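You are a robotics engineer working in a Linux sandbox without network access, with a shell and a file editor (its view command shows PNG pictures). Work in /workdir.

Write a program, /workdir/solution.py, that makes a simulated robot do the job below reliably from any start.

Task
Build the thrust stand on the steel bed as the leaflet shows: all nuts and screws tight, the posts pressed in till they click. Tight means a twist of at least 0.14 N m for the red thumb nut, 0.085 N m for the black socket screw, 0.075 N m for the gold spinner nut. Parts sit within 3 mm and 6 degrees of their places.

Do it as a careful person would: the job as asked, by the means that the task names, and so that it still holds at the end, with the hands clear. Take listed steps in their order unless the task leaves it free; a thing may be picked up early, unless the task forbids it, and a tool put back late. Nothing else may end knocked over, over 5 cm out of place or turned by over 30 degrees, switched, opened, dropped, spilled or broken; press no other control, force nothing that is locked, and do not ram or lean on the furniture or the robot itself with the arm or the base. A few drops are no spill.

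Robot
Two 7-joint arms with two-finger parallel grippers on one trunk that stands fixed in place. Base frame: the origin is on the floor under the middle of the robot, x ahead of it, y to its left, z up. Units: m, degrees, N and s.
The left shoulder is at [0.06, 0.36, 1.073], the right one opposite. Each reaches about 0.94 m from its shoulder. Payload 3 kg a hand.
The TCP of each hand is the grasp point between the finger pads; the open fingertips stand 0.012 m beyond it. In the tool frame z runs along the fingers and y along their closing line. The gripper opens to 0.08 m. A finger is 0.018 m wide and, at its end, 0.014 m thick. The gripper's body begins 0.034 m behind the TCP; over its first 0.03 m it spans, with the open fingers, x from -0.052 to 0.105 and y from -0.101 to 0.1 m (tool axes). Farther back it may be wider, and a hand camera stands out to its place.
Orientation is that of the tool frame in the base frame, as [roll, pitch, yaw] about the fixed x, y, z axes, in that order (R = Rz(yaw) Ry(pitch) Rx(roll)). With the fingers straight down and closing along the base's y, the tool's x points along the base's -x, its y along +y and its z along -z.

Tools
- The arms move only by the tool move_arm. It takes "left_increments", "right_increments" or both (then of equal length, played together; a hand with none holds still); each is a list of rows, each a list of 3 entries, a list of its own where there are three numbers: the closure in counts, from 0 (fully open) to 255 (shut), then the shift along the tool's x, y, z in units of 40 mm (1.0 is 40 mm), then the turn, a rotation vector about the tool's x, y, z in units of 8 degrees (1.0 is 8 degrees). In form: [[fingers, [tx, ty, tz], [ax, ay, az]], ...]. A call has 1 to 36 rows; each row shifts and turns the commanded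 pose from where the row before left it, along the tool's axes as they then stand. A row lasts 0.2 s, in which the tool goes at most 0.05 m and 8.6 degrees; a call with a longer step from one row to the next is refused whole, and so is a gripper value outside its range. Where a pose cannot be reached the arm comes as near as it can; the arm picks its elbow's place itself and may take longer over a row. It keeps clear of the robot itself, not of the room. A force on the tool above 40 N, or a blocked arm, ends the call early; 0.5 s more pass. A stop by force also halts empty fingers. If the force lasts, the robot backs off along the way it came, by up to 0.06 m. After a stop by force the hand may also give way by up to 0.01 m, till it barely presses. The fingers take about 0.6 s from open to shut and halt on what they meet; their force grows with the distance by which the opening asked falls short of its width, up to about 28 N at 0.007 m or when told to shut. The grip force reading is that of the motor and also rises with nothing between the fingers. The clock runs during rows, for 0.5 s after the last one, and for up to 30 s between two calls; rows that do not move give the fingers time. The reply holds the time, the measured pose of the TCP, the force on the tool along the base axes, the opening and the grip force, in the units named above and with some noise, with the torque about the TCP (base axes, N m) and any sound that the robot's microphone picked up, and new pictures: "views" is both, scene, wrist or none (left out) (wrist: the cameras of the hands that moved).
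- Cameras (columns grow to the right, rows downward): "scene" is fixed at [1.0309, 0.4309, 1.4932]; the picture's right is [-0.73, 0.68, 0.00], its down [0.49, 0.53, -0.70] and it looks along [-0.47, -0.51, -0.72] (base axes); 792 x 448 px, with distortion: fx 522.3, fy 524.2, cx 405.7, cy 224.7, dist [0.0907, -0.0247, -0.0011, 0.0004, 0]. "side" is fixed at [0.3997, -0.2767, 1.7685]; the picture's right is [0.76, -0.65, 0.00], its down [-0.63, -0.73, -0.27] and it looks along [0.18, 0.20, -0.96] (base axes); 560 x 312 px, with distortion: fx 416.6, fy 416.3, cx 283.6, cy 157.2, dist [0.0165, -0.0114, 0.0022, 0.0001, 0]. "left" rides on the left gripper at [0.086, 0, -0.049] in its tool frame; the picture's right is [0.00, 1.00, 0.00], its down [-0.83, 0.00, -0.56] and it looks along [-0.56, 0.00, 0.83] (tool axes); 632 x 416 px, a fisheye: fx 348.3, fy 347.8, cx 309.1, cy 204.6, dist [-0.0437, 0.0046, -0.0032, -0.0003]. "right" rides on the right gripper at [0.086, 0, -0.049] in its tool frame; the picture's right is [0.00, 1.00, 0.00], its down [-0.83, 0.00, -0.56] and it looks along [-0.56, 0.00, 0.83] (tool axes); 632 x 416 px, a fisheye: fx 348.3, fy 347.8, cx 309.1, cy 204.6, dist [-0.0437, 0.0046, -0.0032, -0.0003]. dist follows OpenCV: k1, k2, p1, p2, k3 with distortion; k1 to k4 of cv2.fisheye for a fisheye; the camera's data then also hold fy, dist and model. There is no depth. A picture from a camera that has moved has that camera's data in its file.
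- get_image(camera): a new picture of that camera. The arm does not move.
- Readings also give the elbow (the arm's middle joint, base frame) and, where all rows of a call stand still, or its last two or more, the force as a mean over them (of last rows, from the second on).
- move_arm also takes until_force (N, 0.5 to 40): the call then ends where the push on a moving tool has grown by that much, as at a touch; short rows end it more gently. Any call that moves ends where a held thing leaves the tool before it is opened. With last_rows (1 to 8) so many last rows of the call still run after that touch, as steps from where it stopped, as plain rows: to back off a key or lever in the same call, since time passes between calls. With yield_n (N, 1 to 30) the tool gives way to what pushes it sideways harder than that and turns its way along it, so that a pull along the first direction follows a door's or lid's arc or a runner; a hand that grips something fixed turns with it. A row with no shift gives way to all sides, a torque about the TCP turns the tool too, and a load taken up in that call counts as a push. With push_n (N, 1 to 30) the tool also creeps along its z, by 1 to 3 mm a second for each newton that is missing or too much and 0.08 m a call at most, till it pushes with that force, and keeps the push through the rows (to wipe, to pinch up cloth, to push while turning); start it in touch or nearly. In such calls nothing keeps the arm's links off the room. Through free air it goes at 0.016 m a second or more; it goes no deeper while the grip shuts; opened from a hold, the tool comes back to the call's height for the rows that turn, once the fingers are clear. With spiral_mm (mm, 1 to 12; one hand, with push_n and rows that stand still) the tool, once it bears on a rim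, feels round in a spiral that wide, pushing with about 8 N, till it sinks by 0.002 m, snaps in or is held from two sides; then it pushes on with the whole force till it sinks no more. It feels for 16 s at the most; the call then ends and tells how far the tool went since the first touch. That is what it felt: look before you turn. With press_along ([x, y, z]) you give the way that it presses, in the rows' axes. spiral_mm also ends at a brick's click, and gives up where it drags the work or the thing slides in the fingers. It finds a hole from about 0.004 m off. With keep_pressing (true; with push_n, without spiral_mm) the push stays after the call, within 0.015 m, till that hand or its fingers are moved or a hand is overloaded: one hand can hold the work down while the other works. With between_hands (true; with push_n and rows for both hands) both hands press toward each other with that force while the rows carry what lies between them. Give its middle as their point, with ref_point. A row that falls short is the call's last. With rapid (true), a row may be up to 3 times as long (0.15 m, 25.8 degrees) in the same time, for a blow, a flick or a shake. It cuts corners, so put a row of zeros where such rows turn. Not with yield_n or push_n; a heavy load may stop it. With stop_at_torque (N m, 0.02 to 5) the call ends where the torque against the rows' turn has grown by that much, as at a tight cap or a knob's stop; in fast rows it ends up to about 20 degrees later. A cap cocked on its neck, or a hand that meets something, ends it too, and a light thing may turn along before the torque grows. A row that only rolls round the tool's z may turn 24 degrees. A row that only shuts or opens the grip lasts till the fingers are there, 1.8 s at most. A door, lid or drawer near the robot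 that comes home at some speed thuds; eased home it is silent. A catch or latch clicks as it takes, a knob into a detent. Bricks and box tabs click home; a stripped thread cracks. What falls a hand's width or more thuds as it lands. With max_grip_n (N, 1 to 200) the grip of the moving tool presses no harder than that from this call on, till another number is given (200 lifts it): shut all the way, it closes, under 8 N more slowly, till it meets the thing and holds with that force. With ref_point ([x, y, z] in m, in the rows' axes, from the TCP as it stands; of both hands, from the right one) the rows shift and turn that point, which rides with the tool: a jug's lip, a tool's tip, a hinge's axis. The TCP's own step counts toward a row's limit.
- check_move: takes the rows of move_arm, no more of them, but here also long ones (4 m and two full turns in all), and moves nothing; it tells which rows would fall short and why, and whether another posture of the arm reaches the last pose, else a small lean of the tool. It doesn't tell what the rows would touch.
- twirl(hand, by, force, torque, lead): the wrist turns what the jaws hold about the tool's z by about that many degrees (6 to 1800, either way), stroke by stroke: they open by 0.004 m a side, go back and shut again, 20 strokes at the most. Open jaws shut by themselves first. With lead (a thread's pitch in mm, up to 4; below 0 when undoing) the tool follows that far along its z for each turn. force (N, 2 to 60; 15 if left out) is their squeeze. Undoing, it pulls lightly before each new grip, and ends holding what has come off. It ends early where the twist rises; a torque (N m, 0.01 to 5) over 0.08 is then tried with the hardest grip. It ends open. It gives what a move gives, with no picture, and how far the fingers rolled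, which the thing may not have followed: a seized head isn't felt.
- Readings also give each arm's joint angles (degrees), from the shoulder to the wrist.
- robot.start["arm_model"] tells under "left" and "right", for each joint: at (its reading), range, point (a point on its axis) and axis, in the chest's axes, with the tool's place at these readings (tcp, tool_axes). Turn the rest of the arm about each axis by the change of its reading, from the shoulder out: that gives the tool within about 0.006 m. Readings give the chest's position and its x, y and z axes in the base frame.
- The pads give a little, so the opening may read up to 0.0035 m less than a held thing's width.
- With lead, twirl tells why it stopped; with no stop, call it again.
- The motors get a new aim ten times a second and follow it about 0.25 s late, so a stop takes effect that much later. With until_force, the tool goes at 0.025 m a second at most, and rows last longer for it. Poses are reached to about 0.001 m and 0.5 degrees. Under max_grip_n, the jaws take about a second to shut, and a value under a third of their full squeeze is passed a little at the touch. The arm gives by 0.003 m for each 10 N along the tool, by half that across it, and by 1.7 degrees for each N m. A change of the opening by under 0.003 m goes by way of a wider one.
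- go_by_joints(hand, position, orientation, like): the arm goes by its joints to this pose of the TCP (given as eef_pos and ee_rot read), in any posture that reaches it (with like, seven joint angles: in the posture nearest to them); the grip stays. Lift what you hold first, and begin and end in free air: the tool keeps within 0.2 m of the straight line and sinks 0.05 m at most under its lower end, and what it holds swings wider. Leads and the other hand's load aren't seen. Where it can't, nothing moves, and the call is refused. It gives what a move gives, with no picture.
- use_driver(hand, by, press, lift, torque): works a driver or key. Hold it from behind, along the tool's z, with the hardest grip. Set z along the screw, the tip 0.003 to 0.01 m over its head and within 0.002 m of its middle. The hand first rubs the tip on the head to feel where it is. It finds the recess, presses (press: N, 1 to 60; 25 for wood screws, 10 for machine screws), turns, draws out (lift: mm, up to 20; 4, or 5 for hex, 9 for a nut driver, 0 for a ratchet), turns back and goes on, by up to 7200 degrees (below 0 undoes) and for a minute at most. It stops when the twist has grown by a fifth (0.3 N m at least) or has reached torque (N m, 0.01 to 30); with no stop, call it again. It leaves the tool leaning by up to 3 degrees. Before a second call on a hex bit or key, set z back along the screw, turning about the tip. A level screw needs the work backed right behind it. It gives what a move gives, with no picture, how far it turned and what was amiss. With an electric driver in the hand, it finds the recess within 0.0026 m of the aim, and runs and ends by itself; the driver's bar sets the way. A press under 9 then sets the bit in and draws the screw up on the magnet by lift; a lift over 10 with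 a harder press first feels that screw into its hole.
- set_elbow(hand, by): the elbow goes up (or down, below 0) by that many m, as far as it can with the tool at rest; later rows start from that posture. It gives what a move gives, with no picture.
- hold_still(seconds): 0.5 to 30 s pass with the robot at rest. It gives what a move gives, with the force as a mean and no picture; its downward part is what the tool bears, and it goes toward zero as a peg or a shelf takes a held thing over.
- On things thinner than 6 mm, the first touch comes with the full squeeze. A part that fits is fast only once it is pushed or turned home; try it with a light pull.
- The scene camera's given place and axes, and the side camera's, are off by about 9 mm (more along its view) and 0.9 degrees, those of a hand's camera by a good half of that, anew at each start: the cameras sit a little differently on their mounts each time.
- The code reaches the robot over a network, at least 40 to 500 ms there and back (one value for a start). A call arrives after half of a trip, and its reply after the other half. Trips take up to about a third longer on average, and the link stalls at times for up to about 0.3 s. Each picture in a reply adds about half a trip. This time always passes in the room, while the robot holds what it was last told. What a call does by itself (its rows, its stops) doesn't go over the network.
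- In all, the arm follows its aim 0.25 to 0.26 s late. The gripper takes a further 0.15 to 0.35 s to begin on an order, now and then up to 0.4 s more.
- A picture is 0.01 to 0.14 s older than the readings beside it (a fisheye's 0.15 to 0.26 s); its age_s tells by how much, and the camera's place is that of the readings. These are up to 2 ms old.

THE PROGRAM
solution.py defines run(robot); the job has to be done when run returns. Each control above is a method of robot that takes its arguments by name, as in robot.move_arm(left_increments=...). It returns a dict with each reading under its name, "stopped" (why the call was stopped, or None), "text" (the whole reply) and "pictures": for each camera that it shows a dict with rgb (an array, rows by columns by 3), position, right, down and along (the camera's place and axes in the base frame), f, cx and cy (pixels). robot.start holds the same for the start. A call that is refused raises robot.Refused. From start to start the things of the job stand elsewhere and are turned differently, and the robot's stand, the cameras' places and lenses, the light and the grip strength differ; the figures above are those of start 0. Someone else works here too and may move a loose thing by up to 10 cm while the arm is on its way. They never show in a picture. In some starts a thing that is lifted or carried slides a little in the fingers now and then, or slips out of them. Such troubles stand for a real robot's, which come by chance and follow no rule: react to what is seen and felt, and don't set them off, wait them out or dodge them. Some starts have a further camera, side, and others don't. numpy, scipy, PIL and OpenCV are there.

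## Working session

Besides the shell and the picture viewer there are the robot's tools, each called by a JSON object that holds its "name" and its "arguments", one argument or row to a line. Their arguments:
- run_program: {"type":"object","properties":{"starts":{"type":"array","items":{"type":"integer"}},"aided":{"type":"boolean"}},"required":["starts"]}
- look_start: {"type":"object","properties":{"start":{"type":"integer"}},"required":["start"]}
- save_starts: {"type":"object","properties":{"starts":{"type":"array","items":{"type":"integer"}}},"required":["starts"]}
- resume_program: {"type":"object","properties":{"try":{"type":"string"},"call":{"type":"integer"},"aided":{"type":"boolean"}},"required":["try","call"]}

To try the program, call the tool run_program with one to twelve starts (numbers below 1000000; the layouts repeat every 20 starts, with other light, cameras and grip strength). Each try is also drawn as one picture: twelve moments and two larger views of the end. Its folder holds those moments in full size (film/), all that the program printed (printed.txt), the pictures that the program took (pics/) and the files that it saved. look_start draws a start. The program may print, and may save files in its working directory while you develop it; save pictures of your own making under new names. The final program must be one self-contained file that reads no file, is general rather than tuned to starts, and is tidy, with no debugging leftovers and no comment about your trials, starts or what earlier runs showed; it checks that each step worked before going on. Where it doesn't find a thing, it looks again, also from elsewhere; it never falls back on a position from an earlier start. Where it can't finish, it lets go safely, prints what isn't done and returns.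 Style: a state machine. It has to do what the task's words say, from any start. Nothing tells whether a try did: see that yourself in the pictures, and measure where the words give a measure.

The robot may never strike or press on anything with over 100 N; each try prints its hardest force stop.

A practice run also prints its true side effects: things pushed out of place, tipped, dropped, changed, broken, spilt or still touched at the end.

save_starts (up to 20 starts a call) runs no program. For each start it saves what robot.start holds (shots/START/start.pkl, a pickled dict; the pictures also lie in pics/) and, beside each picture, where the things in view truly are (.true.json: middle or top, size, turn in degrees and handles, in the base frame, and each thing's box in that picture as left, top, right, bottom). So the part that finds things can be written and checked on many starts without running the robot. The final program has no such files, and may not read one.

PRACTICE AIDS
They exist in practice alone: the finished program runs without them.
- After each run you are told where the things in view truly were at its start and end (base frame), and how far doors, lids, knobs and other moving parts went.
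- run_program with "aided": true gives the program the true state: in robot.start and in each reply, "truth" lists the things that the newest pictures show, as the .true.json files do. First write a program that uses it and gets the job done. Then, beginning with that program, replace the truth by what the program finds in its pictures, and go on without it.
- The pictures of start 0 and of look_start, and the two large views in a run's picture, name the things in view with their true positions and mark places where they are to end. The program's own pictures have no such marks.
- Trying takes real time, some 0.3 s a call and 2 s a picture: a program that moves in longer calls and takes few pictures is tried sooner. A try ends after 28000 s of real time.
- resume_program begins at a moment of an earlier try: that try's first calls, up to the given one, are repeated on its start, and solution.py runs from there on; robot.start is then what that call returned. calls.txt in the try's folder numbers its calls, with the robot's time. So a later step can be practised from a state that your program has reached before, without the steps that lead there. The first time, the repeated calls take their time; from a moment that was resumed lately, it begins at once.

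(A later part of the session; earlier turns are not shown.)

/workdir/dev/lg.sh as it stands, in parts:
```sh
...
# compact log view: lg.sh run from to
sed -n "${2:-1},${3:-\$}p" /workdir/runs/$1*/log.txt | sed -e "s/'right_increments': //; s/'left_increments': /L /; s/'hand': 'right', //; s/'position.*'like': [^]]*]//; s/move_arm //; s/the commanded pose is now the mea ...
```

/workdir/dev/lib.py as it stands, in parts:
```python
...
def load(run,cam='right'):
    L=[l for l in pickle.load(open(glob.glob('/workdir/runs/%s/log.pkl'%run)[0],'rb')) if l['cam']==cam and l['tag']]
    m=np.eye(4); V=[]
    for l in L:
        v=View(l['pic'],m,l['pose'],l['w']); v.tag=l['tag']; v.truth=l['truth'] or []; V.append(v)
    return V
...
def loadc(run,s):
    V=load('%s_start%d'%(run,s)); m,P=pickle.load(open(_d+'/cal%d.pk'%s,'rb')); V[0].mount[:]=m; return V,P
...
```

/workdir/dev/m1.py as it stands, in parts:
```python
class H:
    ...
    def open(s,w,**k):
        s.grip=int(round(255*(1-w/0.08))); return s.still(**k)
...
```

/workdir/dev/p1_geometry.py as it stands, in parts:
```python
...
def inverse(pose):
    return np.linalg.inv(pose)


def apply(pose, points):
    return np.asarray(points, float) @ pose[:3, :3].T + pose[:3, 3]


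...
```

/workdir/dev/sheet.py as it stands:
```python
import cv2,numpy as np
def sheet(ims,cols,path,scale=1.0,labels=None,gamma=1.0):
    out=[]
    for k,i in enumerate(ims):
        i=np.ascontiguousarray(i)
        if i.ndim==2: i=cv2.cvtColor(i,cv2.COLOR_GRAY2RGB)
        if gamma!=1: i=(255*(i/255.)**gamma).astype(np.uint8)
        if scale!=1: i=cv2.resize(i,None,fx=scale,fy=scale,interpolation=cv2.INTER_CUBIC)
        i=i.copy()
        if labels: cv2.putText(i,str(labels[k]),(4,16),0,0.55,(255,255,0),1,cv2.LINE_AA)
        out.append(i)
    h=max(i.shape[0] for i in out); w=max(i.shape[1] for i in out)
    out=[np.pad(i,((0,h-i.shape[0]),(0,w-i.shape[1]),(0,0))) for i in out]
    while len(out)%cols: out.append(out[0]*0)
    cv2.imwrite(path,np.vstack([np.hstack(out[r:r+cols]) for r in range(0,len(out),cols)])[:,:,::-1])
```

View /workdir/v/a.png

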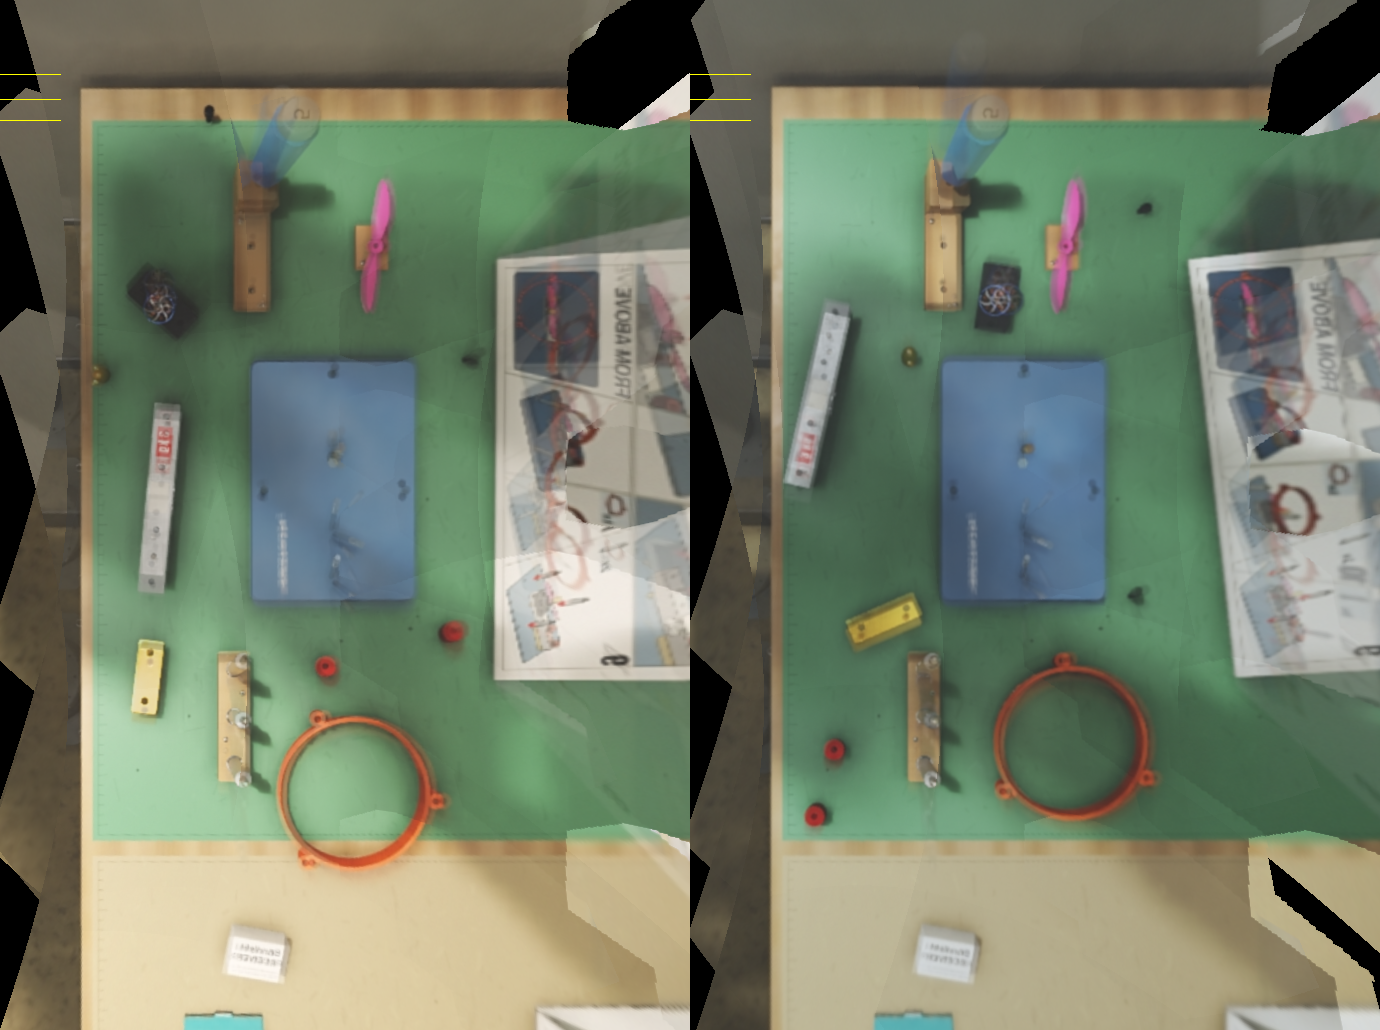

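```bash
cd /workdir/runs && for s in 11 51 111; do echo == $s; grep -E "twirl|use_driver" 011_start$s/log.txt | sed -e "s/'hand': 'right', //; s/'//g; s/, /,/g; s/the commanded pose is now the measured one//g" | sed -E 's/ F\[[^]]*\] M\[[^]]*\]//' | cut -c1-330; done | head -60
```

```text
== 11
#67 [248] twirl {by: 1800,lead: 1.0,torque: 0.2,force: 28} t167.5 p[0.5376,-0.093,0.8015] r[-179.9,0.0,69.3] w0.0310 gf0.1  fingers rolled: 1010.0 | strokes: 7
#70 [384] twirl {by: 1800,lead: 1.0,torque: 0.2,force: 28} t229.8 p[0.5373,-0.0934,0.7997] r[-179.6,0.2,69.0] w0.0302 gf0.2  fingers rolled: 900.0 | strokes: 6
#73 [478] twirl {by: 1800,lead: 1.0,torque: 0.2,force: 28} t266.0 p[0.5373,-0.093,0.7983] r[-180.0,0.4,-142.6] w0.0302 gf0.1 STOP the twist at the wrist rose to the torque asked for fingers rolled: 260.0 | strokes: 4 | stopped: the twist at the wrist rose to the torque asked for
#116 [722] twirl {by: 1800,lead: 1.0,torque: 0.2,force: 28} t377.9 p[0.5379,-0.0467,0.8074] r[-179.4,-0.1,79.6] w0.0300 gf0.1  fingers rolled: 1000.0 | strokes: 7
#119 [859] twirl {by: 1800,lead: 1.0,torque: 0.2,force: 28} t440.8 p[0.5374,-0.0463,0.8055] r[-179.5,0.1,79.4] w0.0308 gf0.0  fingers rolled: 900.0 | strokes: 6
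#122 [969] twirl {by: 1800,lead: 1.0,torque: 0.2,force: 28} t486.9 p[0.5372,-0.0458,0.8048] r[-179.8,0.7,-116.7] w0.0295 gf0.0 STOP the twist at the wrist rose to the torque asked for fingers rolled: 364.0 | strokes: 5 | stopped: the twist at the wrist rose to the torque asked for
#238 [1349] use_driver {by: 3600,press: 10,lift: 5,torque: 0.13} t701.7 p[0.5391,-0.1513,0.9287] r[179.9,-1.2,-89.1] w0.0257 gf34.3 STOP the bit has found no recess stops so far: 4,the hardest at 47 N | turned: 0.0 | stopped: the bit has found no recess
#249 [1502] use_driver {by: 3600,press: 10,lift: 5,torque: 0.13} t770.1 p[0.5353,-0.2003,0.9307] r[179.4,-1.2,114.7] w0.0257 gf33.2  stops so far: 4,the hardest at 47 N | turned: 151.0
#252 [1595] use_driver {by: 3600,press: 10,lift: 5,torque: 0.13} t820.6 p[0.5373,-0.1996,0.9289] r[-179.4,-1.2,112.4] w0.0257 gf34.0  stops so far: 4,the hardest at 47 N | turned: 494.0
#255 [1694] use_driver {by: 3600,press: 10,lift: 5,torque: 0.13} t870.5 p[0.5376,-0.199,0.9278] r[-179.8,-0.6,111.7] w0.0257 gf33.2  stops so far: 4,the hardest at 47 N | turned: 211.0
#258 [1849] use_driver {by: 3600,press: 10,lift: 5,torque: 0.13} t930.1 p[0.5372,-0.2001,0.9195] r[179.9,-0.8,110.4] w0.0256 gf34.1 STOP the twist has grown stops so far: 4,the hardest at 47 N | turned: 719.0 | stopped: the twist has grown
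#317 [1969] twirl {by: 1800,lead: 0.8,torque: 0.11,force: 28} t1022.0 p[0.5378,-0.1756,0.8372] r[179.9,0.0,-89.9] w0.0000 gf26.9 STOP the jaws are shut,and hold nothing stops so far: 5,the hardest at 47 N | fingers rolled: 0.0 | strokes: 0 | stopped: the jaws are shut,and hold nothing
== 51
#65 [202] twirl {by: 1800,lead: 1.0,torque: 0.17,force: 40} t145.7 p[0.5378,-0.0929,0.8089] r[180.0,-0.3,69.5] w0.0308 gf0.0  fingers rolled: 1010.0 | strokes: 7
#68 [294] twirl {by: 1800,lead: 1.0,torque: 0.17,force: 40} t208.5 p[0.5374,-0.0925,0.8064] r[-179.7,-0.4,69.2] w0.0292 gf0.1  fingers rolled: 900.0 | strokes: 6
#71 [401] twirl {by: 1800,lead: 1.0,torque: 0.17,force: 40} t255.0 p[0.537,-0.0928,0.8062] r[-179.8,0.2,-128.5] w0.0292 gf0.0 STOP the twist at the wrist rose to the torque asked for fingers rolled: 364.0 | strokes: 5 | stopped: the twist at the wrist rose to the torque asked for
#108 [641] twirl {by: 1800,lead: 1.0,torque: 0.17,force: 40} t360.4 p[0.5366,-0.0455,0.7999] r[-179.9,-0.4,79.7] w0.0311 gf0.1  fingers rolled: 1000.0 | strokes: 7
#111 [790] twirl {by: 1800,lead: 1.0,torque: 0.17,force: 40} t423.5 p[0.5369,-0.045,0.7968] r[-179.7,-0.3,79.0] w0.0311 gf0.1  fingers rolled: 900.0 | strokes: 6
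#114 [885] twirl {by: 1800,lead: 1.0,torque: 0.17,force: 40} t459.7 p[0.5361,-0.0456,0.7983] r[-179.8,0.0,-128.4] w0.0301 gf0.0 STOP the twist at the wrist rose to the torque asked for fingers rolled: 261.0 | strokes: 4 | stopped: the twist at the wrist rose to the torque asked for
#230 [1306] use_driver {by: 3600,press: 10,lift: 5,torque: 0.15} t674.2 p[0.537,-0.1496,0.9318] r[-179.6,-0.8,115.0] w0.0259 gf25.2  stops so far: 5,the hardest at 45 N | turned: 171.0
#233 [1417] use_driver {by: 3600,press: 10,lift: 5,torque: 0.15} t730.7 p[0.5359,-0.1506,0.9304] r[180.0,-0.8,122.5] w0.0259 gf24.8  stops so far: 5,the hardest at 45 N | turned: 542.0
#236 [1532] use_driver {by: 3600,press: 10,lift: 5,torque: 0.15} t780.8 p[0.5361,-0.1506,0.9282] r[-179.9,-0.5,116.9] w0.0259 gf25.2  stops so far: 5,the hardest at 45 N | turned: 542.0
#239 [1630] use_driver {by: 3600,press: 10,lift: 5,torque: 0.15} t824.9 p[0.5386,-0.1503,0.9206] r[-179.9,-0.8,170.9] w0.0259 gf24.8 STOP the twist has grown stops so far: 5,the hardest at 45 N | turned: 417.0 | stopped: the twist has grown
#248 [1817] use_driver {by: 3600,press: 10,lift: 5,torque: 0.15} t901.0 p[0.5308,-0.2047,0.8857] r[177.5,9.4,121.0] w0.0261 gf24.8  stops so far: 5,the hardest at 45 N | turned: 796.0
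#251 [1882] use_driver {by: 3600,press: 10,lift: 5,torque: 0.15} t924.8 p[0.5377,-0.2042,0.8928] r[178.2,10.0,-31.8] w0.0258 gf25.5 STOP the bit has slid off the head stops so far: 5,the hardest at 45 N | turned: 37.0 | stopped: the bit has slid off the head
#305 [2002] twirl {by: 1800,lead: 0.8,torque: 0.1,force: 40} t1014.1 p[0.5374,-0.173,0.8386] r[-180.0,0.1,-119.9] w0.0001 gf19.6 STOP the grip shut on nothing stops so far: 5,the hardest at 45 N | fingers rolled: 210.0 | strokes: 2 | stopped: the grip shut on nothing
== 111
#66 [221] twirl {by: 1800,lead: 1.0,torque: 0.17,force: 60} t158.8 p[0.5381,-0.0923,0.802] r[-179.8,-0.3,69.0] w0.0311 gf0.0  fingers rolled: 1010.0 | strokes: 7
#69 [352] twirl {by: 1800,lead: 1.0,torque: 0.17,force: 60} t225.2 p[0.5377,-0.0929,0.7993] r[-179.4,-0.4,68.6] w0.0299 gf0.1  fingers rolled: 900.0 | strokes: 6
#72 [449] twirl {by: 1800,lead: 1.0,torque: 0.17,force: 60} t264.4 p[0.5371,-0.0929,0.7985] r[179.8,0.2,-137.6] w0.0299 gf0.1 STOP the twist at the wrist rose to the torque asked for fingers rolled: 261.0 | strokes: 4 | stopped: the twist at the wrist rose to the torque asked for
#115 [713] twirl {by: 1800,lead: 1.0,torque: 0.17,force: 60} t380.9 p[0.5375,-0.0453,0.8008] r[-179.8,0.7,79.3] w0.0300 gf0.1  fingers rolled: 1000.0 | strokes: 7
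#118 [872] twirl {by: 1800,lead: 1.0,torque: 0.17,force: 60} t446.6 p[0.5369,-0.0453,0.7975] r[-179.9,0.5,78.9] w0.0300 gf0.1  fingers rolled: 900.0 | strokes: 6
#121 [970] twirl {by: 1800,lead: 1.0,torque: 0.17,force: 60} t484.9 p[0.5367,-0.0455,0.7987] r[180.0,0.1,-131.9] w0.0298 gf0.0 STOP the twist at the wrist rose to the torque asked for fingers rolled: 261.0 | strokes: 4 | stopped: the twist at the wrist rose to the torque asked for
#232 [1330] use_driver {by: 3600,press: 10,lift: 5,torque: 0.15} t706.1 p[0.5383,-0.1508,0.9276] r[180.0,-1.1,-65.0] w0.0260 gf40.6 STOP the bit has found no recess stops so far: 2,the hardest at 43 N | turned: 0.0 | stopped: the bit has found no recess
#243 [1483] use_driver {by: 3600,press: 10,lift: 5,torque: 0.15} t791.9 p[0.5366,-0.2001,0.9307] r[180.0,-1.2,115.1] w0.0260 gf40.9  stops so far: 2,the hardest at 43 N | turned: 130.0
#246 [1608] use_driver {by: 3600,press: 10,lift: 5,torque: 0.15} t855.1 p[0.5377,-0.1985,0.9287] r[-180.0,-0.7,118.8] w0.0255 gf40.9  stops so far: 2,the hardest at 43 N | turned: 785.0
#249 [1734] use_driver {by: 3600,press: 10,lift: 5,torque: 0.15} t911.9 p[0.5378,-0.1987,0.9266] r[-179.5,-0.7,116.1] w0.0255 gf41.5  stops so far: 2,the hardest at 43 N | turned: 361.0
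#252 [1821] use_driver {by: 3600,press: 10,lift: 5,torque: 0.15} t947.4 p[0.5386,-0.2004,0.9198] r[179.7,-1.1,146.7] w0.0255 gf40.6 STOP the twist has grown stops so far: 2,the hardest at 43 N | turned: 284.0 | stopped: the twist has grown
#307 [2051] twirl {by: 1800,lead: 0.8,torque: 0.1,force: 60} t1099.7 p[0.5378,-0.1751,0.839] r[-179.2,-0.4,59.3] w0.0243 gf0.0  stops so far: 2,the hardest at 43 N | fingers rolled: 1110.0 | strokes: 7
#310 [2180] twirl {by: 1800,lead: 0.8,torque: 0.1,force: 60} t1166.6 p[0.5378,-0.1746,0.8376] r[-179.5,0.1,58.4] w0.0245 gf0.0  stops so far: 2,the hardest at 43 N | fingers rolled: 900.0 | strokes: 6
#313 [2214] twirl {by: 1800,lead: 0.8,torque: 0.1,force: 60} t1190.6 p[0.538,-0.1745,0.8378] r[-179.5,0.2,-132.7] w0.0245 gf0.0 STOP the twist at the wrist rose to the torque asked for stops so far: 2,the hardest at 43 N | fingers rolled: 2.0 | strokes: 2 | stopped: the twist at the wrist rose to the torque asked for
```

```bash
cd /workdir/dev && cat > a.py <<'E'
from lib import *
for s in (11,31,51,71,91,111):
    V,B=loadc('011',s); out=[]
    for v in V:
        n=v.tag.rsplit(' ',1)[0]; w=v.tag.split()[-1]
        if w in('held','over') :
            T=[t for t in v.truth if n in t['name']]
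            if not T: out.append('%s:none'%v.tag); continue
            t=min(T,key=lambda t:np.linalg.norm(t['centre']-v.tool[:3,3]))
            r=apply(inverse(v.tool),t['centre'])*1e3
            out.append('%s%s(%.0f,%.0f,%.0f|%d)'%(n[:4],w[0].upper(),*r,t['tilt']))
    print(s,' '.join(out))
    print('   prop yaw',[(v.tag[-7:],t['yaw']) for v in V for t in v.truth if 'propeller' in t['name'] and ('spinner' in v.tag and 'hover' not in v.tag and 'held' not in v.tag or v.tag=='propeller placed')])
E
python3 a.py
```

```text
11 blocH(-1,-0,9|0) blocO(-1,0,10|0) cellH(1,0,2|0) cellO(0,0,2|0) thumH(1,0,7|1) thumO(1,-0,7|1) thumH(-1,-0,7|0) thumO(-1,-0,7|1) motoH(0,-0,-7|0) motoO(-0,0,-7|0) screH(-1,-0,14|0) screO(-2,0,13|0) screH(-2,-0,18|1) screO(-2,-0,18|4) drivH(0,-1,57|2) drivO(-1,-0,56|2) drivO(0,0,56|2) drivO(1,1,56|1) propH(0,-0,8|0) propO(0,-0,8|0) spinH(-1,1,77|0) spinO(145,-93,101|0) postH(0,-0,24|0) postO(1,-1,24|0) postH(1,1,24|0) postO(1,-0,23|0) postH(0,0,24|0) postO(-0,-0,24|0) guarH(0,-77,7|0) guarO(0,-77,7|0)
   prop yaw [(' placed', -90.0), ('er over', -90.0), ('twirled', -90.0), (' probed', -90.0), (' placed', -90.0)]
31 blocH(-1,-0,10|0) blocO(0,-0,62|0) cellH(0,0,3|0) cellO(0,-0,2|0) thumH(-0,0,9|2) thumO(-0,-0,9|2) thumH(1,-0,7|0) thumO(1,0,7|0) motoH(-0,0,-7|0) motoO(0,-0,-7|0) screH(-2,-0,14|0) screO(-1,0,14|0) screH(-3,-2,86|0) screO(-51,-0,29|0) drivH(0,-0,56|2) drivO(-0,-0,56|2) drivO(0,-0,56|1) drivO(6,1,55|4) propH(8,4,82|180) propO(109,65,102|180) spinH(-1,1,82|0) spinO(144,-95,102|0) postH(1,-0,25|0) postO(0,-0,25|0) postH(-0,-1,46|1) postO(2,1,38|1) postH(-0,-0,24|0) postO(-1,0,23|0) guarH(-0,-78,8|0) guarO(-0,-77,8|0)
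   prop yaw [(' placed', 175.0), ('er over', 175.0), ('twirled', 175.0), (' probed', 175.0), (' placed', 175.0)]
51 blocH(-1,1,10|0) blocO(-1,0,10|0) cellH(0,-0,3|0) cellO(0,0,3|0) thumH(0,-0,8|0) thumO(0,0,8|0) thumH(1,0,6|0) thumO(1,0,6|0) motoH(0,-0,-6|0) motoO(1,0,-6|0) screH(-3,0,14|3) screO(-3,-0,14|2) screH(-1,1,87|0) screO(-51,1,29|0) drivH(-1,1,57|2) drivO(-1,-0,58|2) drivO(1,1,57|1) drivO(11,-1,58|10) propH(-1,-0,11|5) propO(-1,-0,11|5) spinH(1,-0,7|1) spinO(1,-0,7|1) postH(-0,-0,24|0) postO(0,-0,24|0) postH(1,0,23|1) postO(1,-1,22|1) postH(-1,0,23|1) postO(-1,0,23|1) guarH(-0,-77,6|0) guarO(-0,-77,6|0)
   prop yaw [(' placed', 52.0), ('er over', 52.0), ('twirled', 52.0), (' probed', 52.0), (' placed', 52.0)]
71 blocH(-11,68,70|0) blocO(-45,201,71|0) cellH(0,0,0|0) cellO(-1,0,1|0) thumH(1,-0,7|0) thumO(1,0,7|0) thumH(3,-1,16|2) thumO(1,0,15|11) motoH(-1,1,-5|0) motoO(-1,0,-6|0) screH(-2,0,14|0) screO(-3,-0,14|0) screH(-3,0,16|1) screO(-2,1,17|3) drivH(1,1,55|2) drivO(1,0,55|2) drivO(1,1,54|2) drivO(3,1,54|0) propH(1,0,7|0) propO(1,0,8|0) spinH(1,-2,80|0) spinO(146,-94,103|0) postH(-0,1,24|1) postO(0,-0,24|0) postH(-1,-0,23|0) postO(-2,-0,23|0) postH(-2,-0,24|1) postO(-2,0,24|0) guarH(-0,-78,5|0) guarO(-0,-77,6|0)
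   prop yaw [(' placed', -98.0), ('er over', -98.0), ('twirled', -98.0), (' probed', -98.0), (' placed', -98.0)]
91 blocH(0,0,9|0) blocO(-1,-0,9|0) cellH(-1,-0,2|0) cellO(-1,0,2|0) thumH(0,-0,7|0) thumO(0,0,7|0) thumH(0,-0,8|0) thumO(-0,0,8|0) motoH(-0,-0,-7|0) motoO(0,0,-6|0) screH(-2,-0,14|1) screO(-2,0,14|0) screH(-4,-0,14|2) screO(-4,0,14|2) drivH(0,1,56|2) drivO(-0,0,56|2) drivO(1,0,57|2) drivO(1,-0,56|2) propH(-1,0,8|0) propO(-0,0,8|0) spinH(-1,0,12|0) spinO(-1,0,11|1) postH(-0,1,24|1) postO(-0,-0,24|1) postH(-0,0,23|0) postO(-0,0,24|0) postH(-0,-0,23|1) postO(0,-1,24|0) guarH(-1,-77,6|0) guarO(-0,-77,7|0)
   prop yaw [(' placed', -90.0), ('er over', -90.0), ('twirled', -90.0), (' probed', -90.0), (' placed', -90.0)]
111 blocH(-1,-0,10|0) blocO(-1,-0,10|0) cellH(0,-0,3|0) cellO(1,-0,2|0) thumH(0,-0,7|0) thumO(0,-0,7|0) thumH(1,-0,7|0) thumO(0,-0,7|0) motoH(-1,-1,-6|0) motoO(-1,0,-6|0) screH(-2,0,14|0) screO(-2,0,14|0) screH(-3,1,14|1) screO(-2,0,14|2) drivH(-1,0,57|2) drivO(-1,0,57|2) drivO(-0,0,57|2) drivO(-0,0,56|1) propH(-1,-0,8|0) propO(-0,0,8|0) spinH(0,-0,7|0) spinO(1,-0,6|0) postH(1,-0,24|1) postO(1,-1,24|0) postH(0,-0,24|0) postO(-1,-0,24|0) postH(-0,0,23|1) postO(0,-0,23|0) guarH(0,-78,6|0) guarO(-1,-77,6|0)
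   prop yaw [(' placed', -90.0), ('er over', -90.0), ('twirled', -90.0), ('twirled', -90.0), ('twirled', -90.0), (' probed', -91.0), (' placed', -91.0)]
```

```bash
cd /workdir/dev && cat t1.py t2.py t5.py t6.py; cd ../runs; grep -h -E "heard" 011*/log.txt | sed -e "s/'right_increments': //; s/'//g; s/, /,/g; s/the commanded pose is now the measured one//g" | sed -E 's/ M\[[^]]*\]//; s/stops so far[^|]*//' | cut -c1-260 | head -24; grep -h -E "spiral_mm" 011*/log.txt | sed -E 's/.*gf[0-9.]* //; s/stops so far[^|]*//' | cut -c1-250 | sed -E 's/[0-9]+\.[0-9]+/N/g' | sort | uniq -c | sort -rn | head -12; python3 - <<'E'
import pickle
s=pickle.load(open('/workdir/shots/0/start.pkl','rb'))
print([k for k in s]); print(s['arm_model']['right']['range']); print({k:(v if k!='rgb' else 0) for k,v in s['pictures']['right'].items()})
for i in range(20):
    s=pickle.load(open('/workdir/shots/%d/start.pkl'%i,'rb')); print(i,s['left_eef_pos'],s['left_ee_rot'][2],s['right_eef_pos'],s['right_ee_rot'][2],s['right_joint angles'][2],s['chest position'],s['right_gripper_width'])
E
```

```text
from lib import *
for s in (1,2,5):
    V=load('010_start%d'%s); t0=time.time()
    T=true_poses(V[0].truth,'bed')[0]; P=T
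    P=search(BED,P,V[:1],P,spread(15,15,0,0,0,2))
    md=spread(5,5,5,.6,.6,.6)
    P=refine(BED,P,V[:6],P,spread(10,10,5,0,0,2),reaches=(8,6,4,3,2,1.5),mount_doubt=md)
    print(show_twist(inverse(T)@P),show_twist(V[0].mount))
    P=refine(BED,P,V,P,spread(10,10,5,0,0,2),reaches=(6,4,3,2,1.5,1),mount_doubt=md)
    print(show_twist(inverse(T)@P),show_twist(V[0].mount))
    P=refine(BED,P,V,P,spread(10,10,5,0,0,2),reaches=(2,1.5,1,1),mount_doubt=md,marks_only=True)
    print(show_twist(inverse(T)@P),show_twist(V[0].mount),np.round(agreement(BED,P,V),2),round(time.time()-t0,1))
    pickle.dump((V[0].mount,P),open('cal%d.pk'%s,'wb'))
sheet([overlay([(BED,P)],v,size=620) for v in V[6:9]],3,'../v/a.png')
from lib import *
for s in (11,31,51,71,91,111):
    V=load('011_start%d'%s)
    P=flat(0.5379,-0.1749,0.7498,-90); md=spread(5,5,5,.6,.6,.6)
    U=[v for v in V[:14] if any('bed' in t['name'] for t in v.truth)]
    P=refine(BED,P,U,P,spread(1,1,0,0,0,.3),reaches=(14,12,10,8,6,4,3,2,1.5),mount_doubt=md)
    P=refine(BED,P,U,P,spread(1,1,0,0,0,.3),reaches=(2,1.5,1,1),mount_doubt=md,marks_only=True)
    print(s,len(U),P[:3,3]*1e3,round(yaw_of(P),2),show_twist(V[0].mount),np.round(agreement(BED,P,U),2))
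    pickle.dump((V[0].mount,P),open('cal%d.pk'%s,'wb'))
from lib import *
acc=[]
for s in (11,71,91,111):
    V,B=loadc('011',s); v=[v for v in V if v.tag=='propeller hover'][0]; T=true_poses(v.truth,'propeller')[0]
    xs=np.arange(-66,66.1,.25); ys=np.arange(-14,14.1,.25)
    G=np.stack(np.broadcast_arrays(xs[:,None],ys[None],4.5),-1)*MM
    acc.append(likeness('pink',v.colours(v.project(apply(T,G)))))
A=np.mean(acc,0)>0.5
for x in (9,12,16,22,28,35,42,50,56,60,62,63):
    o=[]
    for sg in (1,-1):
        r=ys[A[np.argmin(abs(xs-sg*x))]]*sg
        o.append((r.min(),r.max()) if len(r) else None)
    print(x,*[tuple(map(float,k)) if k else None for k in o])
from lib import *
from meas import grid
def plane(v,T,w,h,res,z=0):
    xs=(np.arange(int(w/res))-int(w/res)/2+.5)*res; ys=-(np.arange(int(h/res))-int(h/res)/2+.5)*res
    G=np.stack(np.broadcast_arrays(xs[None],ys[:,None],z),-1)
    return grid(v.colours(v.project(apply(T,G))).astype(np.uint8),res,0.01)
V,B=loadc('011',91); W,_=loadc('011',111)
g=lambda V,t,k=0:[v for v in V if v.tag==t][k]
ims=[plane(g(V,'guard ring held'),flat(0.44,0.09,0.752,-90),0.17,0.11,0.0003),
 plane(g(V,'screw held'),flat(0.458,-0.39,0.752,-90),0.17,0.11,0.0003),
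 plane(g(V,'driver placed'),flat(0.458,-0.39,0.78,-90),0.17,0.11,0.0003),
 plane(g(V,'post over'),flat(0.578,-0.377,0.75,-90),0.17,0.11,0.0003)]
ims+=[cv2.resize(g(V,t).rgb,(566,372)) for t in('driver placed','motor held')]
sheet(ims,3,'../v/a.png')
#401 [2120] move_arm {3 rows g255} t1119.2 p[0.6049,-0.1355,0.8038] r[179.8,-0.1,-90.1] F[-6.8,-1.3,2.7] w0.0120 gf34.0  heard: snap | 
#435 [2192] move_arm {3 rows g255} t1158.5 p[0.4677,-0.1354,0.8039] r[179.9,-0.1,-90.0] F[-6.5,0.7,3.5] w0.0117 gf34.3  heard: snap | 
#463 [2247] move_arm {1 rows g255,until_force: 3} t1193.0 p[0.4751,-0.2102,0.8211] r[-180.0,0.0,-60.0] F[0.0,-1.4,0.1] w0.0047 gf34.1 STOP stopped in row 1 (right hand): the force on the tool changed by as much as was asked; the commanded pose now lies on the 
#381 [2388] move_arm {4 rows g255,push_n: 25,spiral_mm: 3} t1284.2 p[0.6054,-0.1353,0.8037] r[179.8,0.1,-90.0] F[1.0,0.0,-1.5] w0.0119 gf41.4 STOP stopped in row 4 (right hand): it sank and bears again,or is held from two sides;  the right tool went since the 
#409 [2443] move_arm {4 rows g255,push_n: 25,spiral_mm: 3} t1320.2 p[0.4684,-0.1342,0.8036] r[179.8,0.0,-89.9] F[0.1,-0.5,-0.8] w0.0122 gf40.7 STOP stopped in row 4 (right hand): it sank and bears again,or is held from two sides;  the right tool went since the
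#436 [2502] move_arm {4 rows g255,push_n: 8,spiral_mm: 4} t1355.9 p[0.4781,-0.2094,0.8232] r[-177.8,-0.4,-59.5] F[-0.5,0.4,1.8] w0.0048 gf41.2 STOP stopped in row 4 (right hand): it sank and bears again,or is held from two sides;  the right tool went since the
#330 [1741] move_arm {1 rows g255,until_force: 3} t956.1 p[0.5365,-0.2539,0.8047] r[-179.8,0.0,-179.8] F[-4.6,0.6,-1.4] w0.0122 gf22.1 STOP stopped in row 1 (right hand): the force on the tool changed by as much as was asked; the commanded pose now lies on the
#349 [1784] move_arm {4 rows g255} t984.7 p[0.6057,-0.1361,0.8232] r[-179.9,-0.1,-90.1] F[-5.3,-2.3,10.0] w0.0046 gf22.0  heard: snap | 
#377 [1857] move_arm {4 rows g255,push_n: 25,spiral_mm: 3} t1024.0 p[0.4676,-0.1359,0.8007] r[-179.9,0.1,-90.1] F[-0.4,0.4,0.2] w0.0124 gf21.8 STOP stopped in row 4 (right hand): it sank and bears again,or is held from two sides;  the right tool went since the
#405 [1905] move_arm {4 rows g255,push_n: 8,spiral_mm: 4} t1058.0 p[0.4771,-0.2091,0.8264] r[-178.8,-0.2,-59.7] F[-0.4,0.2,1.4] w0.0051 gf22.3 STOP stopped in row 4 (right hand): it sank and bears again,or is held from two sides;  the right tool went since the
#262 [1902] move_arm {1 rows g112} t939.5 p[0.4585,-0.4279,0.8685] r[-179.9,0.0,179.8] F[-0.1,1.1,-0.6] w0.0446 gf0.0  heard: thud,thud | 
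#380 [2019] move_arm {4 rows g255,push_n: 25,spiral_mm: 3} t1346.3 p[0.5381,-0.254,0.8039] r[-179.8,0.1,-180.0] F[-0.9,-0.9,1.5] w0.0121 gf34.8 STOP stopped in row 4 (right hand): it sank and bears again,or is held from two sides;  the right tool went since th
#405 [2060] move_arm {1 rows g255,until_force: 3} t1379.2 p[0.6058,-0.1364,0.8038] r[179.9,0.0,-90.0] F[0.3,-0.7,-0.8] w0.0119 gf35.2 STOP stopped in row 1 (right hand): the force on the tool changed by as much as was asked; the commanded pose now lies on the 
#458 [2190] move_arm {1 rows g255,until_force: 3} t1463.7 p[0.4769,-0.2094,0.8286] r[-180.0,-0.1,-60.0] F[0.0,1.0,-0.5] w0.0048 gf35.0 STOP stopped in row 1 (right hand): the force on the tool changed by as much as was asked; the commanded pose now lies on the
#459 [2200] move_arm {4 rows g255,push_n: 8,spiral_mm: 4} t1467.0 p[0.4763,-0.2096,0.8185] r[-179.1,1.0,-60.0] F[-0.4,-0.7,-1.0] w0.0048 gf33.9 STOP stopped in row 4 (right hand): it sank and bears again,or is held from two sides;  the right tool went since th
#392 [2241] move_arm {3 rows g255} t1209.2 p[0.6059,-0.1353,0.8041] r[179.9,-0.1,-89.9] F[-2.6,-0.7,6.6] w0.0118 gf35.1  heard: snap | 
#425 [2306] move_arm {3 rows g255} t1246.2 p[0.4692,-0.1356,0.8038] r[179.9,-0.1,-90.0] F[-3.0,-3.5,3.1] w0.0121 gf34.4  heard: snap | 
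#453 [2365] move_arm {1 rows g255,until_force: 3} t1278.7 p[0.4765,-0.2106,0.8206] r[-179.9,-0.2,-60.0] F[-0.3,-1.0,-0.2] w0.0046 gf35.3 STOP stopped in row 1 (right hand): the force on the tool changed by as much as was asked; the commanded pose now lies on t
      4 STOP stopped in row 4 (right hand): it sank and bears again, or is held from two sides; the commanded pose is now the measured one the right tool went since the first touch: [-N, -N, -N] | stopped in row 4 (right hand): it sank and bea
      4  the right tool went since the first touch: [N, -N, -N] | 
      3 STOP stopped in row 4 (right hand): it sank and bears again, or is held from two sides; the commanded pose is now the measured one the right tool went since the first touch: [-N, -N, -N] | | stopped in row 4 (right hand): it sank and be
      2 STOP stopped in row 4 (right hand): it sank and bears again, or is held from two sides; the commanded pose is now the measured one the right tool went since the first touch: [N, N, -N] | | stopped in row 4 (right hand): it sank and bears 
      2 STOP stopped in row 4 (right hand): it sank and bears again, or is held from two sides; the commanded pose is now the measured one the right tool went since the first touch: [N, N, -N] | heard: pop, pop | | stopped in row 4 (right hand
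      2 STOP stopped in row 4 (right hand): it sank and bears again, or is held from two sides; the commanded pose is now the measured one the right tool went since the first touch: [-N, N, -N] | | stopped in row 4 (right hand): it sank and be
      2 STOP stopped in row 4 (right hand): it sank and bears again, or is held from two sides; the commanded pose is now the measured one the right tool went since the first touch: [-N, N, -N] | heard: snap | | stopped in row 4 (right hand): 
      1 STOP stopped in row 4 (right hand): the force on the tool passed its limit at 40 N (the readings are from after the stop); the commanded pose is now the measured one the right tool went since the first touch: [-N, -N, N] | | stopped in 
      1 STOP stopped in row 4 (right hand): it sank and bears again, or is held from two sides; the commanded pose is now the measured one the right tool went since the first touch: [N, N, N] | stopped in row 4 (right hand): it sank and bears again,
      1 STOP stopped in row 4 (right hand): it sank and bears again, or is held from two sides; the commanded pose is now the measured one the right tool went since the first touch: [N, N, N] | stopped in row 4 (right hand): it sank and bears 
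      1 STOP stopped in row 4 (right hand): it sank and bears again, or is held from two sides; the commanded pose is now the measured one the right tool went since the first touch: [N, -N, N] | | stopped in row 4 (right hand): it sank and bea
      1 STOP stopped in row 4 (right hand): it sank and bears again, or is held from two sides; the commanded pose is now the measured one the right tool went since the first touch: [N, -N, N] | stopped in row 4 (right hand): it sank and bears ag
['stopped', 'text', 'clock', 'left_eef_pos', 'left_ee_rot', 'left_contact_force', 'left_moment', 'left_gripper_width', 'left_finger_force', 'left_joint angles', 'left_elbow', 'right_eef_pos', 'right_ee_rot', 'right_contact_force', 'right_moment', 'right_gripper_width', 'right_finger_force', 'right_joint angles', 'right_elbow', 'chest position', 'chest axes', 'pictures', 'arm_model']
[[-164.0, 164.0], [-99.0, 99.0], [-164.0, 164.0], [6.0, 174.0], [-164.0, 164.0], [-33.0, 179.0], [-209.0, 119.0]]
{'position': array([ 0.3768, -0.293 ,  1.0322]), 'right': array([-1.5e-03,  1.0e+00, -6.0e-04]), 'down': array([0.8272, 0.0016, 0.5619]), 'along': array([ 5.619e-01,  3.000e-04, -8.272e-01]), 'f': 348.3, 'cx': 309.1, 'cy': 204.6, 'fy': 347.8, 'dist': array([-0.0437,  0.0046, -0.0032, -0.0003]), 'model': 'fisheye', 'age_s': 0.18, 'rgb': 0}
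0 [0.5787, 0.108, 1.033] 180.0 [0.463, -0.2927, 0.9838] 180.0 4.7 [0.0, -0.0001, 1.0729] 0.08
1 [0.5149, 0.1628, 1.0622] 180.0 [0.5554, -0.3754, 1.045] 180.0 0.8 [-0.0002, 0.0, 1.0729] 0.08
2 [0.6057, 0.0019, 1.0429] -180.0 [0.4686, -0.4929, 1.0108] 180.0 1.0 [0.0, -0.0002, 1.073] 0.0801
3 [0.4809, 0.0644, 1.0065] -180.0 [0.4423, -0.2997, 1.0594] 180.0 4.5 [0.0, -0.0001, 1.0731] 0.08
4 [0.663, 0.1586, 1.0188] -180.0 [0.5523, -0.4252, 1.0138] 180.0 1.4 [-0.0, -0.0001, 1.073] 0.0801
5 [0.4805, 0.0671, 0.9949] -180.0 [0.5907, -0.3666, 1.0479] 180.0 -0.4 [-0.0001, 0.0001, 1.0729] 0.08
6 [0.6538, 0.1817, 1.0676] 180.0 [0.4324, -0.2849, 1.0221] -180.0 4.8 [-0.0001, -0.0001, 1.073] 0.0801
7 [0.5848, 0.1346, 1.027] 180.0 [0.4175, -0.3426, 0.9912] -180.0 2.9 [-0.0, -0.0001, 1.073] 0.08
8 [0.4847, -0.0207, 0.9893] -180.0 [0.3965, -0.4187, 1.0527] 180.0 -0.4 [-0.0, 0.0001, 1.073] 0.0799
9 [0.5053, 0.1282, 1.0284] -180.0 [0.4631, -0.2991, 0.9961] 180.0 4.4 [0.0003, -0.0, 1.0732] 0.08
10 [0.5641, 0.1776, 1.0197] 180.0 [0.445, -0.2891, 1.0196] -180.0 4.8 [-0.0001, 0.0, 1.073] 0.0803
11 [0.6227, 0.1218, 1.0335] 180.0 [0.5721, -0.3681, 0.9986] 180.0 -0.2 [-0.0001, -0.0001, 1.0731] 0.08
12 [0.481, 0.0618, 0.996] 180.0 [0.403, -0.3456, 1.0091] 180.0 2.9 [-0.0002, 0.0001, 1.0731] 0.0802
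13 [0.683, 0.1129, 1.0009] -180.0 [0.5603, -0.3803, 1.0569] -180.0 0.9 [0.0, 0.0002, 1.073] 0.0799
14 [0.6363, 0.1747, 1.0335] 180.0 [0.5451, -0.3237, 1.0368] -180.0 3.3 [0.0002, -0.0002, 1.0731] 0.0801
15 [0.6119, 0.1256, 1.05] 180.0 [0.4871, -0.2559, 0.9776] 180.0 6.2 [-0.0001, -0.0001, 1.073] 0.0802
16 [0.5889, 0.1651, 1.0285] 180.0 [0.4142, -0.3507, 0.9785] 180.0 2.7 [0.0001, 0.0001, 1.073] 0.08
17 [0.6131, -0.0442, 1.0658] -180.0 [0.3684, -0.4217, 0.9913] -180.0 -18.2 [0.0001, 0.0, 1.0731] 0.0802
18 [0.4838, -0.0339, 1.0199] -180.0 [0.4146, -0.434, 1.0408] 180.0 0.9 [0.0001, 0.0, 1.0731] 0.08
19 [0.6502, 0.1873, 1.0556] 180.0 [0.6109, -0.3373, 0.9856] 180.0 -0.2 [0.0, 0.0001, 1.0731] 0.0797
```

```bash
cd /workdir/runs; grep -h -o -E "the commanded pose now lies[^|]*" 011*/log.txt | cut -c1-200 | sort | uniq -c | sort -rn | head -3; for s in 11 31 51 71 91 111; do echo -n "$s: "; grep -E "heard" 011_start$s/log.txt | sed -E 's/^(#[0-9]+).* p\[([^]]*)\].*heard: ([^|]*).*/\1 (\2) \3;/' | tr '\n' ' '; echo; done; grep -h "spiral_mm" 011*/log.txt | grep -v STOP | cut -c1-250; grep -h -o -E "STOP [^;|]*" 0*/log.txt | sed -E 's/row [0-9]+/row N/' | cut -c1-150| sort | uniq -c | sort -rn; sed -n 452,470p 011_start91/log.txt | cut -c1-220
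```

```text
     49 the commanded pose now lies on the row's line, as far along as the tool got
     24 the commanded pose now lies on the row's line, as far along as the tool got stopped in row 1 (right hand): the force on the tool changed by as much as was asked; the commanded pose now lies on the row
      8 the commanded pose now lies on the row's line, as far along as the tool got stops so far: 2, the hardest at 43 N 
11: #401 (0.6049, -0.1355, 0.8038) snap ; #435 (0.4677, -0.1354, 0.8039) snap ; #463 (0.4751, -0.2102, 0.8211) pop, pop ; 
31: #330 (0.5365, -0.2539, 0.8047) snap ; #349 (0.6057, -0.1361, 0.8232) snap ; #377 (0.4676, -0.1359, 0.8007) snap ; #405 (0.4771, -0.2091, 0.8264) pop, pop ; 
51: #262 (0.4585, -0.4279, 0.8685) thud, thud ; 
71: #380 (0.5381, -0.254, 0.8039) snap ; #405 (0.6058, -0.1364, 0.8038) snap ; #458 (0.4769, -0.2094, 0.8286) pop ; #459 (0.4763, -0.2096, 0.8185) pop ; 
91: #392 (0.6059, -0.1353, 0.8041) snap ; #425 (0.4692, -0.1356, 0.8038) snap ; #453 (0.4765, -0.2106, 0.8206) pop, pop ; 
111: #381 (0.6054, -0.1353, 0.8037) snap ; #409 (0.4684, -0.1342, 0.8036) snap ; #436 (0.4781, -0.2094, 0.8232) pop, pop ; 
#22 [65] move_arm {'right_increments': '4 rows g255', 'push_n': 8, 'spiral_mm': 4} t48.3 p[0.5381, -0.0711, 0.7651] r[179.8, 0.1, -89.8] F[-16.0, -6.2, 10.1] M[0.12, -0.05, -0.05] w0.0234 gf34.2  the right tool went since the first touch: [-0.0001, -
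#270 [1896] move_arm {'right_increments': '4 rows g255', 'push_n': 8, 'spiral_mm': 4} t963.3 p[0.4626, -0.4296, 0.8685] r[179.2, 0.2, -179.4] F[-0.9, 6.0, 8.1] M[0.42, 0.0, 0.01] w0.0225 gf33.6  the right tool went since the first touch: [0.0037, -0.
#264 [1866] move_arm {'right_increments': '4 rows g255', 'push_n': 8, 'spiral_mm': 4} t979.6 p[0.4593, -0.4301, 0.8698] r[179.1, 0.8, 179.5] F[3.2, 6.7, 5.8] M[0.48, -0.28, -0.03] w0.0255 gf41.1  the right tool went since the first touch: [0.0008, -0
#22 [46] move_arm {'right_increments': '4 rows g255', 'push_n': 8, 'spiral_mm': 4} t36.4 p[0.5296, -0.0691, 0.7743] r[-179.9, 0.1, -89.6] F[-0.8, 2.3, 7.2] M[0.0, 0.0, 0.02] w0.0003 gf0.1  the right tool went since the first touch: [-0.0084, 0.0007, 
#249 [1610] move_arm {'right_increments': '4 rows g255', 'push_n': 8, 'spiral_mm': 4} t845.0 p[0.4609, -0.4241, 0.9084] r[-179.7, 0.1, -179.6] F[0.4, -1.3, 6.7] M[-0.11, 0.1, 0.04] w0.0254 gf22.1  the right tool went since the first touch: [0.0026, 0
#288 [1864] move_arm {'right_increments': '4 rows g255', 'push_n': 8, 'spiral_mm': 4} t1219.6 p[0.4599, -0.4295, 0.867] r[179.6, 0.5, -179.6] F[2.2, 4.5, 7.4] M[0.34, -0.25, -0.02] w0.0229 gf31.3  the right tool went since the first touch: [0.0015, -
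#267 [1907] move_arm {'right_increments': '4 rows g255', 'push_n': 8, 'spiral_mm': 4} t1008.0 p[0.4617, -0.4292, 0.8701] r[179.5, 0.5, 179.8] F[0.8, 3.6, 6.1] M[0.3, -0.13, 0.01] w0.0247 gf35.0  the right tool went since the first touch: [0.0034, -0.
     82 STOP stopped in row N (right hand): the force on the tool changed by as much as was asked
     28 STOP stopped in row N (right hand): it sank and bears again, or is held from two sides
     20 STOP stopped in row N (right hand): the force on the tool passed its limit at 40 N (the readings are from after the stop)
      3 STOP the twist at the wrist rose to the torque asked for fingers rolled: 261.0 
      3 STOP stopped in row N (right hand): the force on the tool passed its limit at 43 N (the readings are from after the stop)
      2 STOP the twist at the wrist rose to the torque asked for stops so far: 2, the hardest at 40 N 
      2 STOP the twist at the wrist rose to the torque asked for fingers rolled: 364.0 
      2 STOP the bit has found no recess stops so far: 7, the hardest at 56 N 
      2 STOP stopped in row N (right hand): the force on the tool passed its limit at 56 N (the readings are from after the stop)
      1 STOP the twist has grown stops so far: 5, the hardest at 45 N 
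      1 STOP the twist has grown stops so far: 4, the hardest at 53 N 
      1 STOP the twist has grown stops so far: 4, the hardest at 47 N 
      1 STOP the twist has grown stops so far: 3, the hardest at 56 N 
      1 STOP the twist has grown stops so far: 2, the hardest at 43 N 
      1 STOP the twist at the wrist rose to the torque asked for stops so far: 2, the hardest at 43 N 
      1 STOP the twist at the wrist rose to the torque asked for fingers rolled: 762.0 
      1 STOP the twist at the wrist rose to the torque asked for fingers rolled: 752.0 
      1 STOP the twist at the wrist rose to the torque asked for fingers rolled: 544.0 
      1 STOP the twist at the wrist rose to the torque asked for fingers rolled: 260.0 
      1 STOP the twist at the wrist rose to the torque asked for fingers rolled: 208.0 
      1 STOP the jaws are shut, and hold nothing stops so far: 5, the hardest at 53 N 
      1 STOP the jaws are shut, and hold nothing stops so far: 5, the hardest at 47 N 
      1 STOP the jaws are shut, and hold nothing stops so far: 10, the hardest at 56 N 
      1 STOP the grip shut on nothing stops so far: 5, the hardest at 45 N 
      1 STOP the force on the tool passed its limit at 40 N (the readings are from after the stop)
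      1 STOP the bit has slid off the head stops so far: 5, the hardest at 45 N 
      1 STOP the bit has slid off the head stops so far: 4, the hardest at 53 N 
      1 STOP the bit has found no recess stops so far: 4, the hardest at 47 N 
      1 STOP the bit has found no recess stops so far: 3, the hardest at 56 N 
      1 STOP the bit has found no recess stops so far: 2, the hardest at 43 N 
      1 STOP stopped in row N (right hand): the held thing left the tool
      1 STOP stopped in row N (right hand): the force on the tool passed its limit at 53 N (the readings are from after the stop)
      1 STOP stopped in row N (right hand): the force on the tool passed its limit at 52 N (the readings are from after the stop)
      1 STOP stopped in row N (right hand): the force on the tool passed its limit at 48 N (the readings are from after the stop) (hand on the other arm)
      1 STOP stopped in row N (right hand): the force on the tool passed its limit at 47 N (the readings are from after the stop)
      1 STOP stopped in row N (right hand): the force on the tool passed its limit at 45 N (the readings are from after the stop)
      1 STOP stopped in row N (right hand): the force on the tool passed its limit at 44 N (the readings are from after the stop)
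      1 STOP stopped in row N (right hand): the force on the tool passed its limit at 42 N (the readings are from after the stop)
      1 STOP stopped in row N (right hand): the arm was blocked (forearm on something outside)
      1 STOP stopped in row N (left hand): the force on the tool passed its limit at 45 N (the readings are from after the stop) (hand on the other arm)
      1 STOP stopped in row N (left hand): the force on the tool passed its limit at 40 N (the readings are from after the stop) (hand on the other arm)
#452 [2361] move_arm {'right_increments': '1 rows g255', 'views': 'wrist'} t1276.8 p[0.4762, -0.2109, 0.8434] r[-179.9, -0.1, -60.0] F[0.2, -0.4, -0.2] M[0.03, 0.02, 0.0] w0.0045 gf34.7  stops so far: 5, the hardest at 5
#453 [2365] move_arm {'right_increments': '1 rows g255', 'until_force': 3} t1278.7 p[0.4765, -0.2106, 0.8206] r[-179.9, -0.2, -60.0] F[-0.3, -1.0, -0.2] M[-0.05, -0.03, 0.0] w0.0046 gf35.3 STOP stopped in row 1 (right ha
#454 [2368] move_arm {'right_increments': '1 rows g175'} t1279.8 p[0.4765, -0.2105, 0.8206] r[-179.9, -0.2, -60.0] F[0.6, -0.8, -0.2] M[0.0, 0.04, 0.01] w0.0248 gf0.2  stops so far: 5, the hardest at 56 N
#455 [2369] move_arm {'right_increments': '2 rows g175'} t1280.8 p[0.4766, -0.21, 0.8811] r[-179.8, -0.2, -60.0] F[0.9, 0.5, -2.0] M[-0.03, 0.02, -0.01] w0.0248 gf0.0  stops so far: 5, the hardest at 56 N
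#456 [2371] move_arm {'right_increments': '1 rows g175', 'views': 'wrist'} t1281.6 p[0.4765, -0.2098, 0.8808] r[-179.9, -0.2, -60.0] F[0.0, 0.7, 0.5] M[-0.04, 0.03, 0.0] w0.0248 gf0.0  stops so far: 5, the hardest at 56 
#457 [2374] go_by_joints {'hand': 'right', 'position': [0.5379, -0.1749, 0.92], 'orientation': [180.0, 1.2722218725854067e-14, 180.0], 'like': [21.150583540015486, 7.11499798606503, -6.306123933593893e-09, 134.3823104257
#458 [2376] move_arm {'right_increments': '1 rows g175', 'views': 'wrist'} t1286.0 p[0.5379, -0.1745, 0.9206] r[179.9, 0.0, -179.9] F[-0.3, -0.4, -0.7] M[0.01, 0.01, -0.01] w0.0248 gf0.0  stops so far: 5, the hardest at 
#459 [2379] go_by_joints {'hand': 'right', 'position': [0.5379, -0.1749, 0.92], 'orientation': [179.99999999999997, 0.0, -90.00000000000003], 'like': [21.151222776933842, 7.116838350915947, -5.414398178661329e-09, 134.37
#460 [2381] move_arm {'right_increments': '1 rows g175', 'views': 'wrist'} t1289.8 p[0.5378, -0.1741, 0.9206] r[179.9, -0.1, -90.2] F[-0.2, 0.5, 0.2] M[0.0, 0.0, 0.01] w0.0248 gf0.1  stops so far: 5, the hardest at 56 N
#461 [2385] go_by_joints {'hand': 'right', 'position': [0.5379, -0.1749, 0.92], 'orientation': [-179.99999999999997, 0.0, 90.00000000000003], 'like': [21.15202912923697, 7.1141842852542245, -4.292222153728645e-09, 134.38
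#462 [2387] move_arm {'right_increments': '1 rows g175', 'views': 'wrist'} t1295.6 p[0.538, -0.1744, 0.9203] r[179.9, 0.3, 90.2] F[-0.9, -0.4, -0.3] M[-0.02, -0.02, 0.02] w0.0248 gf0.0  stops so far: 5, the hardest at 56
```

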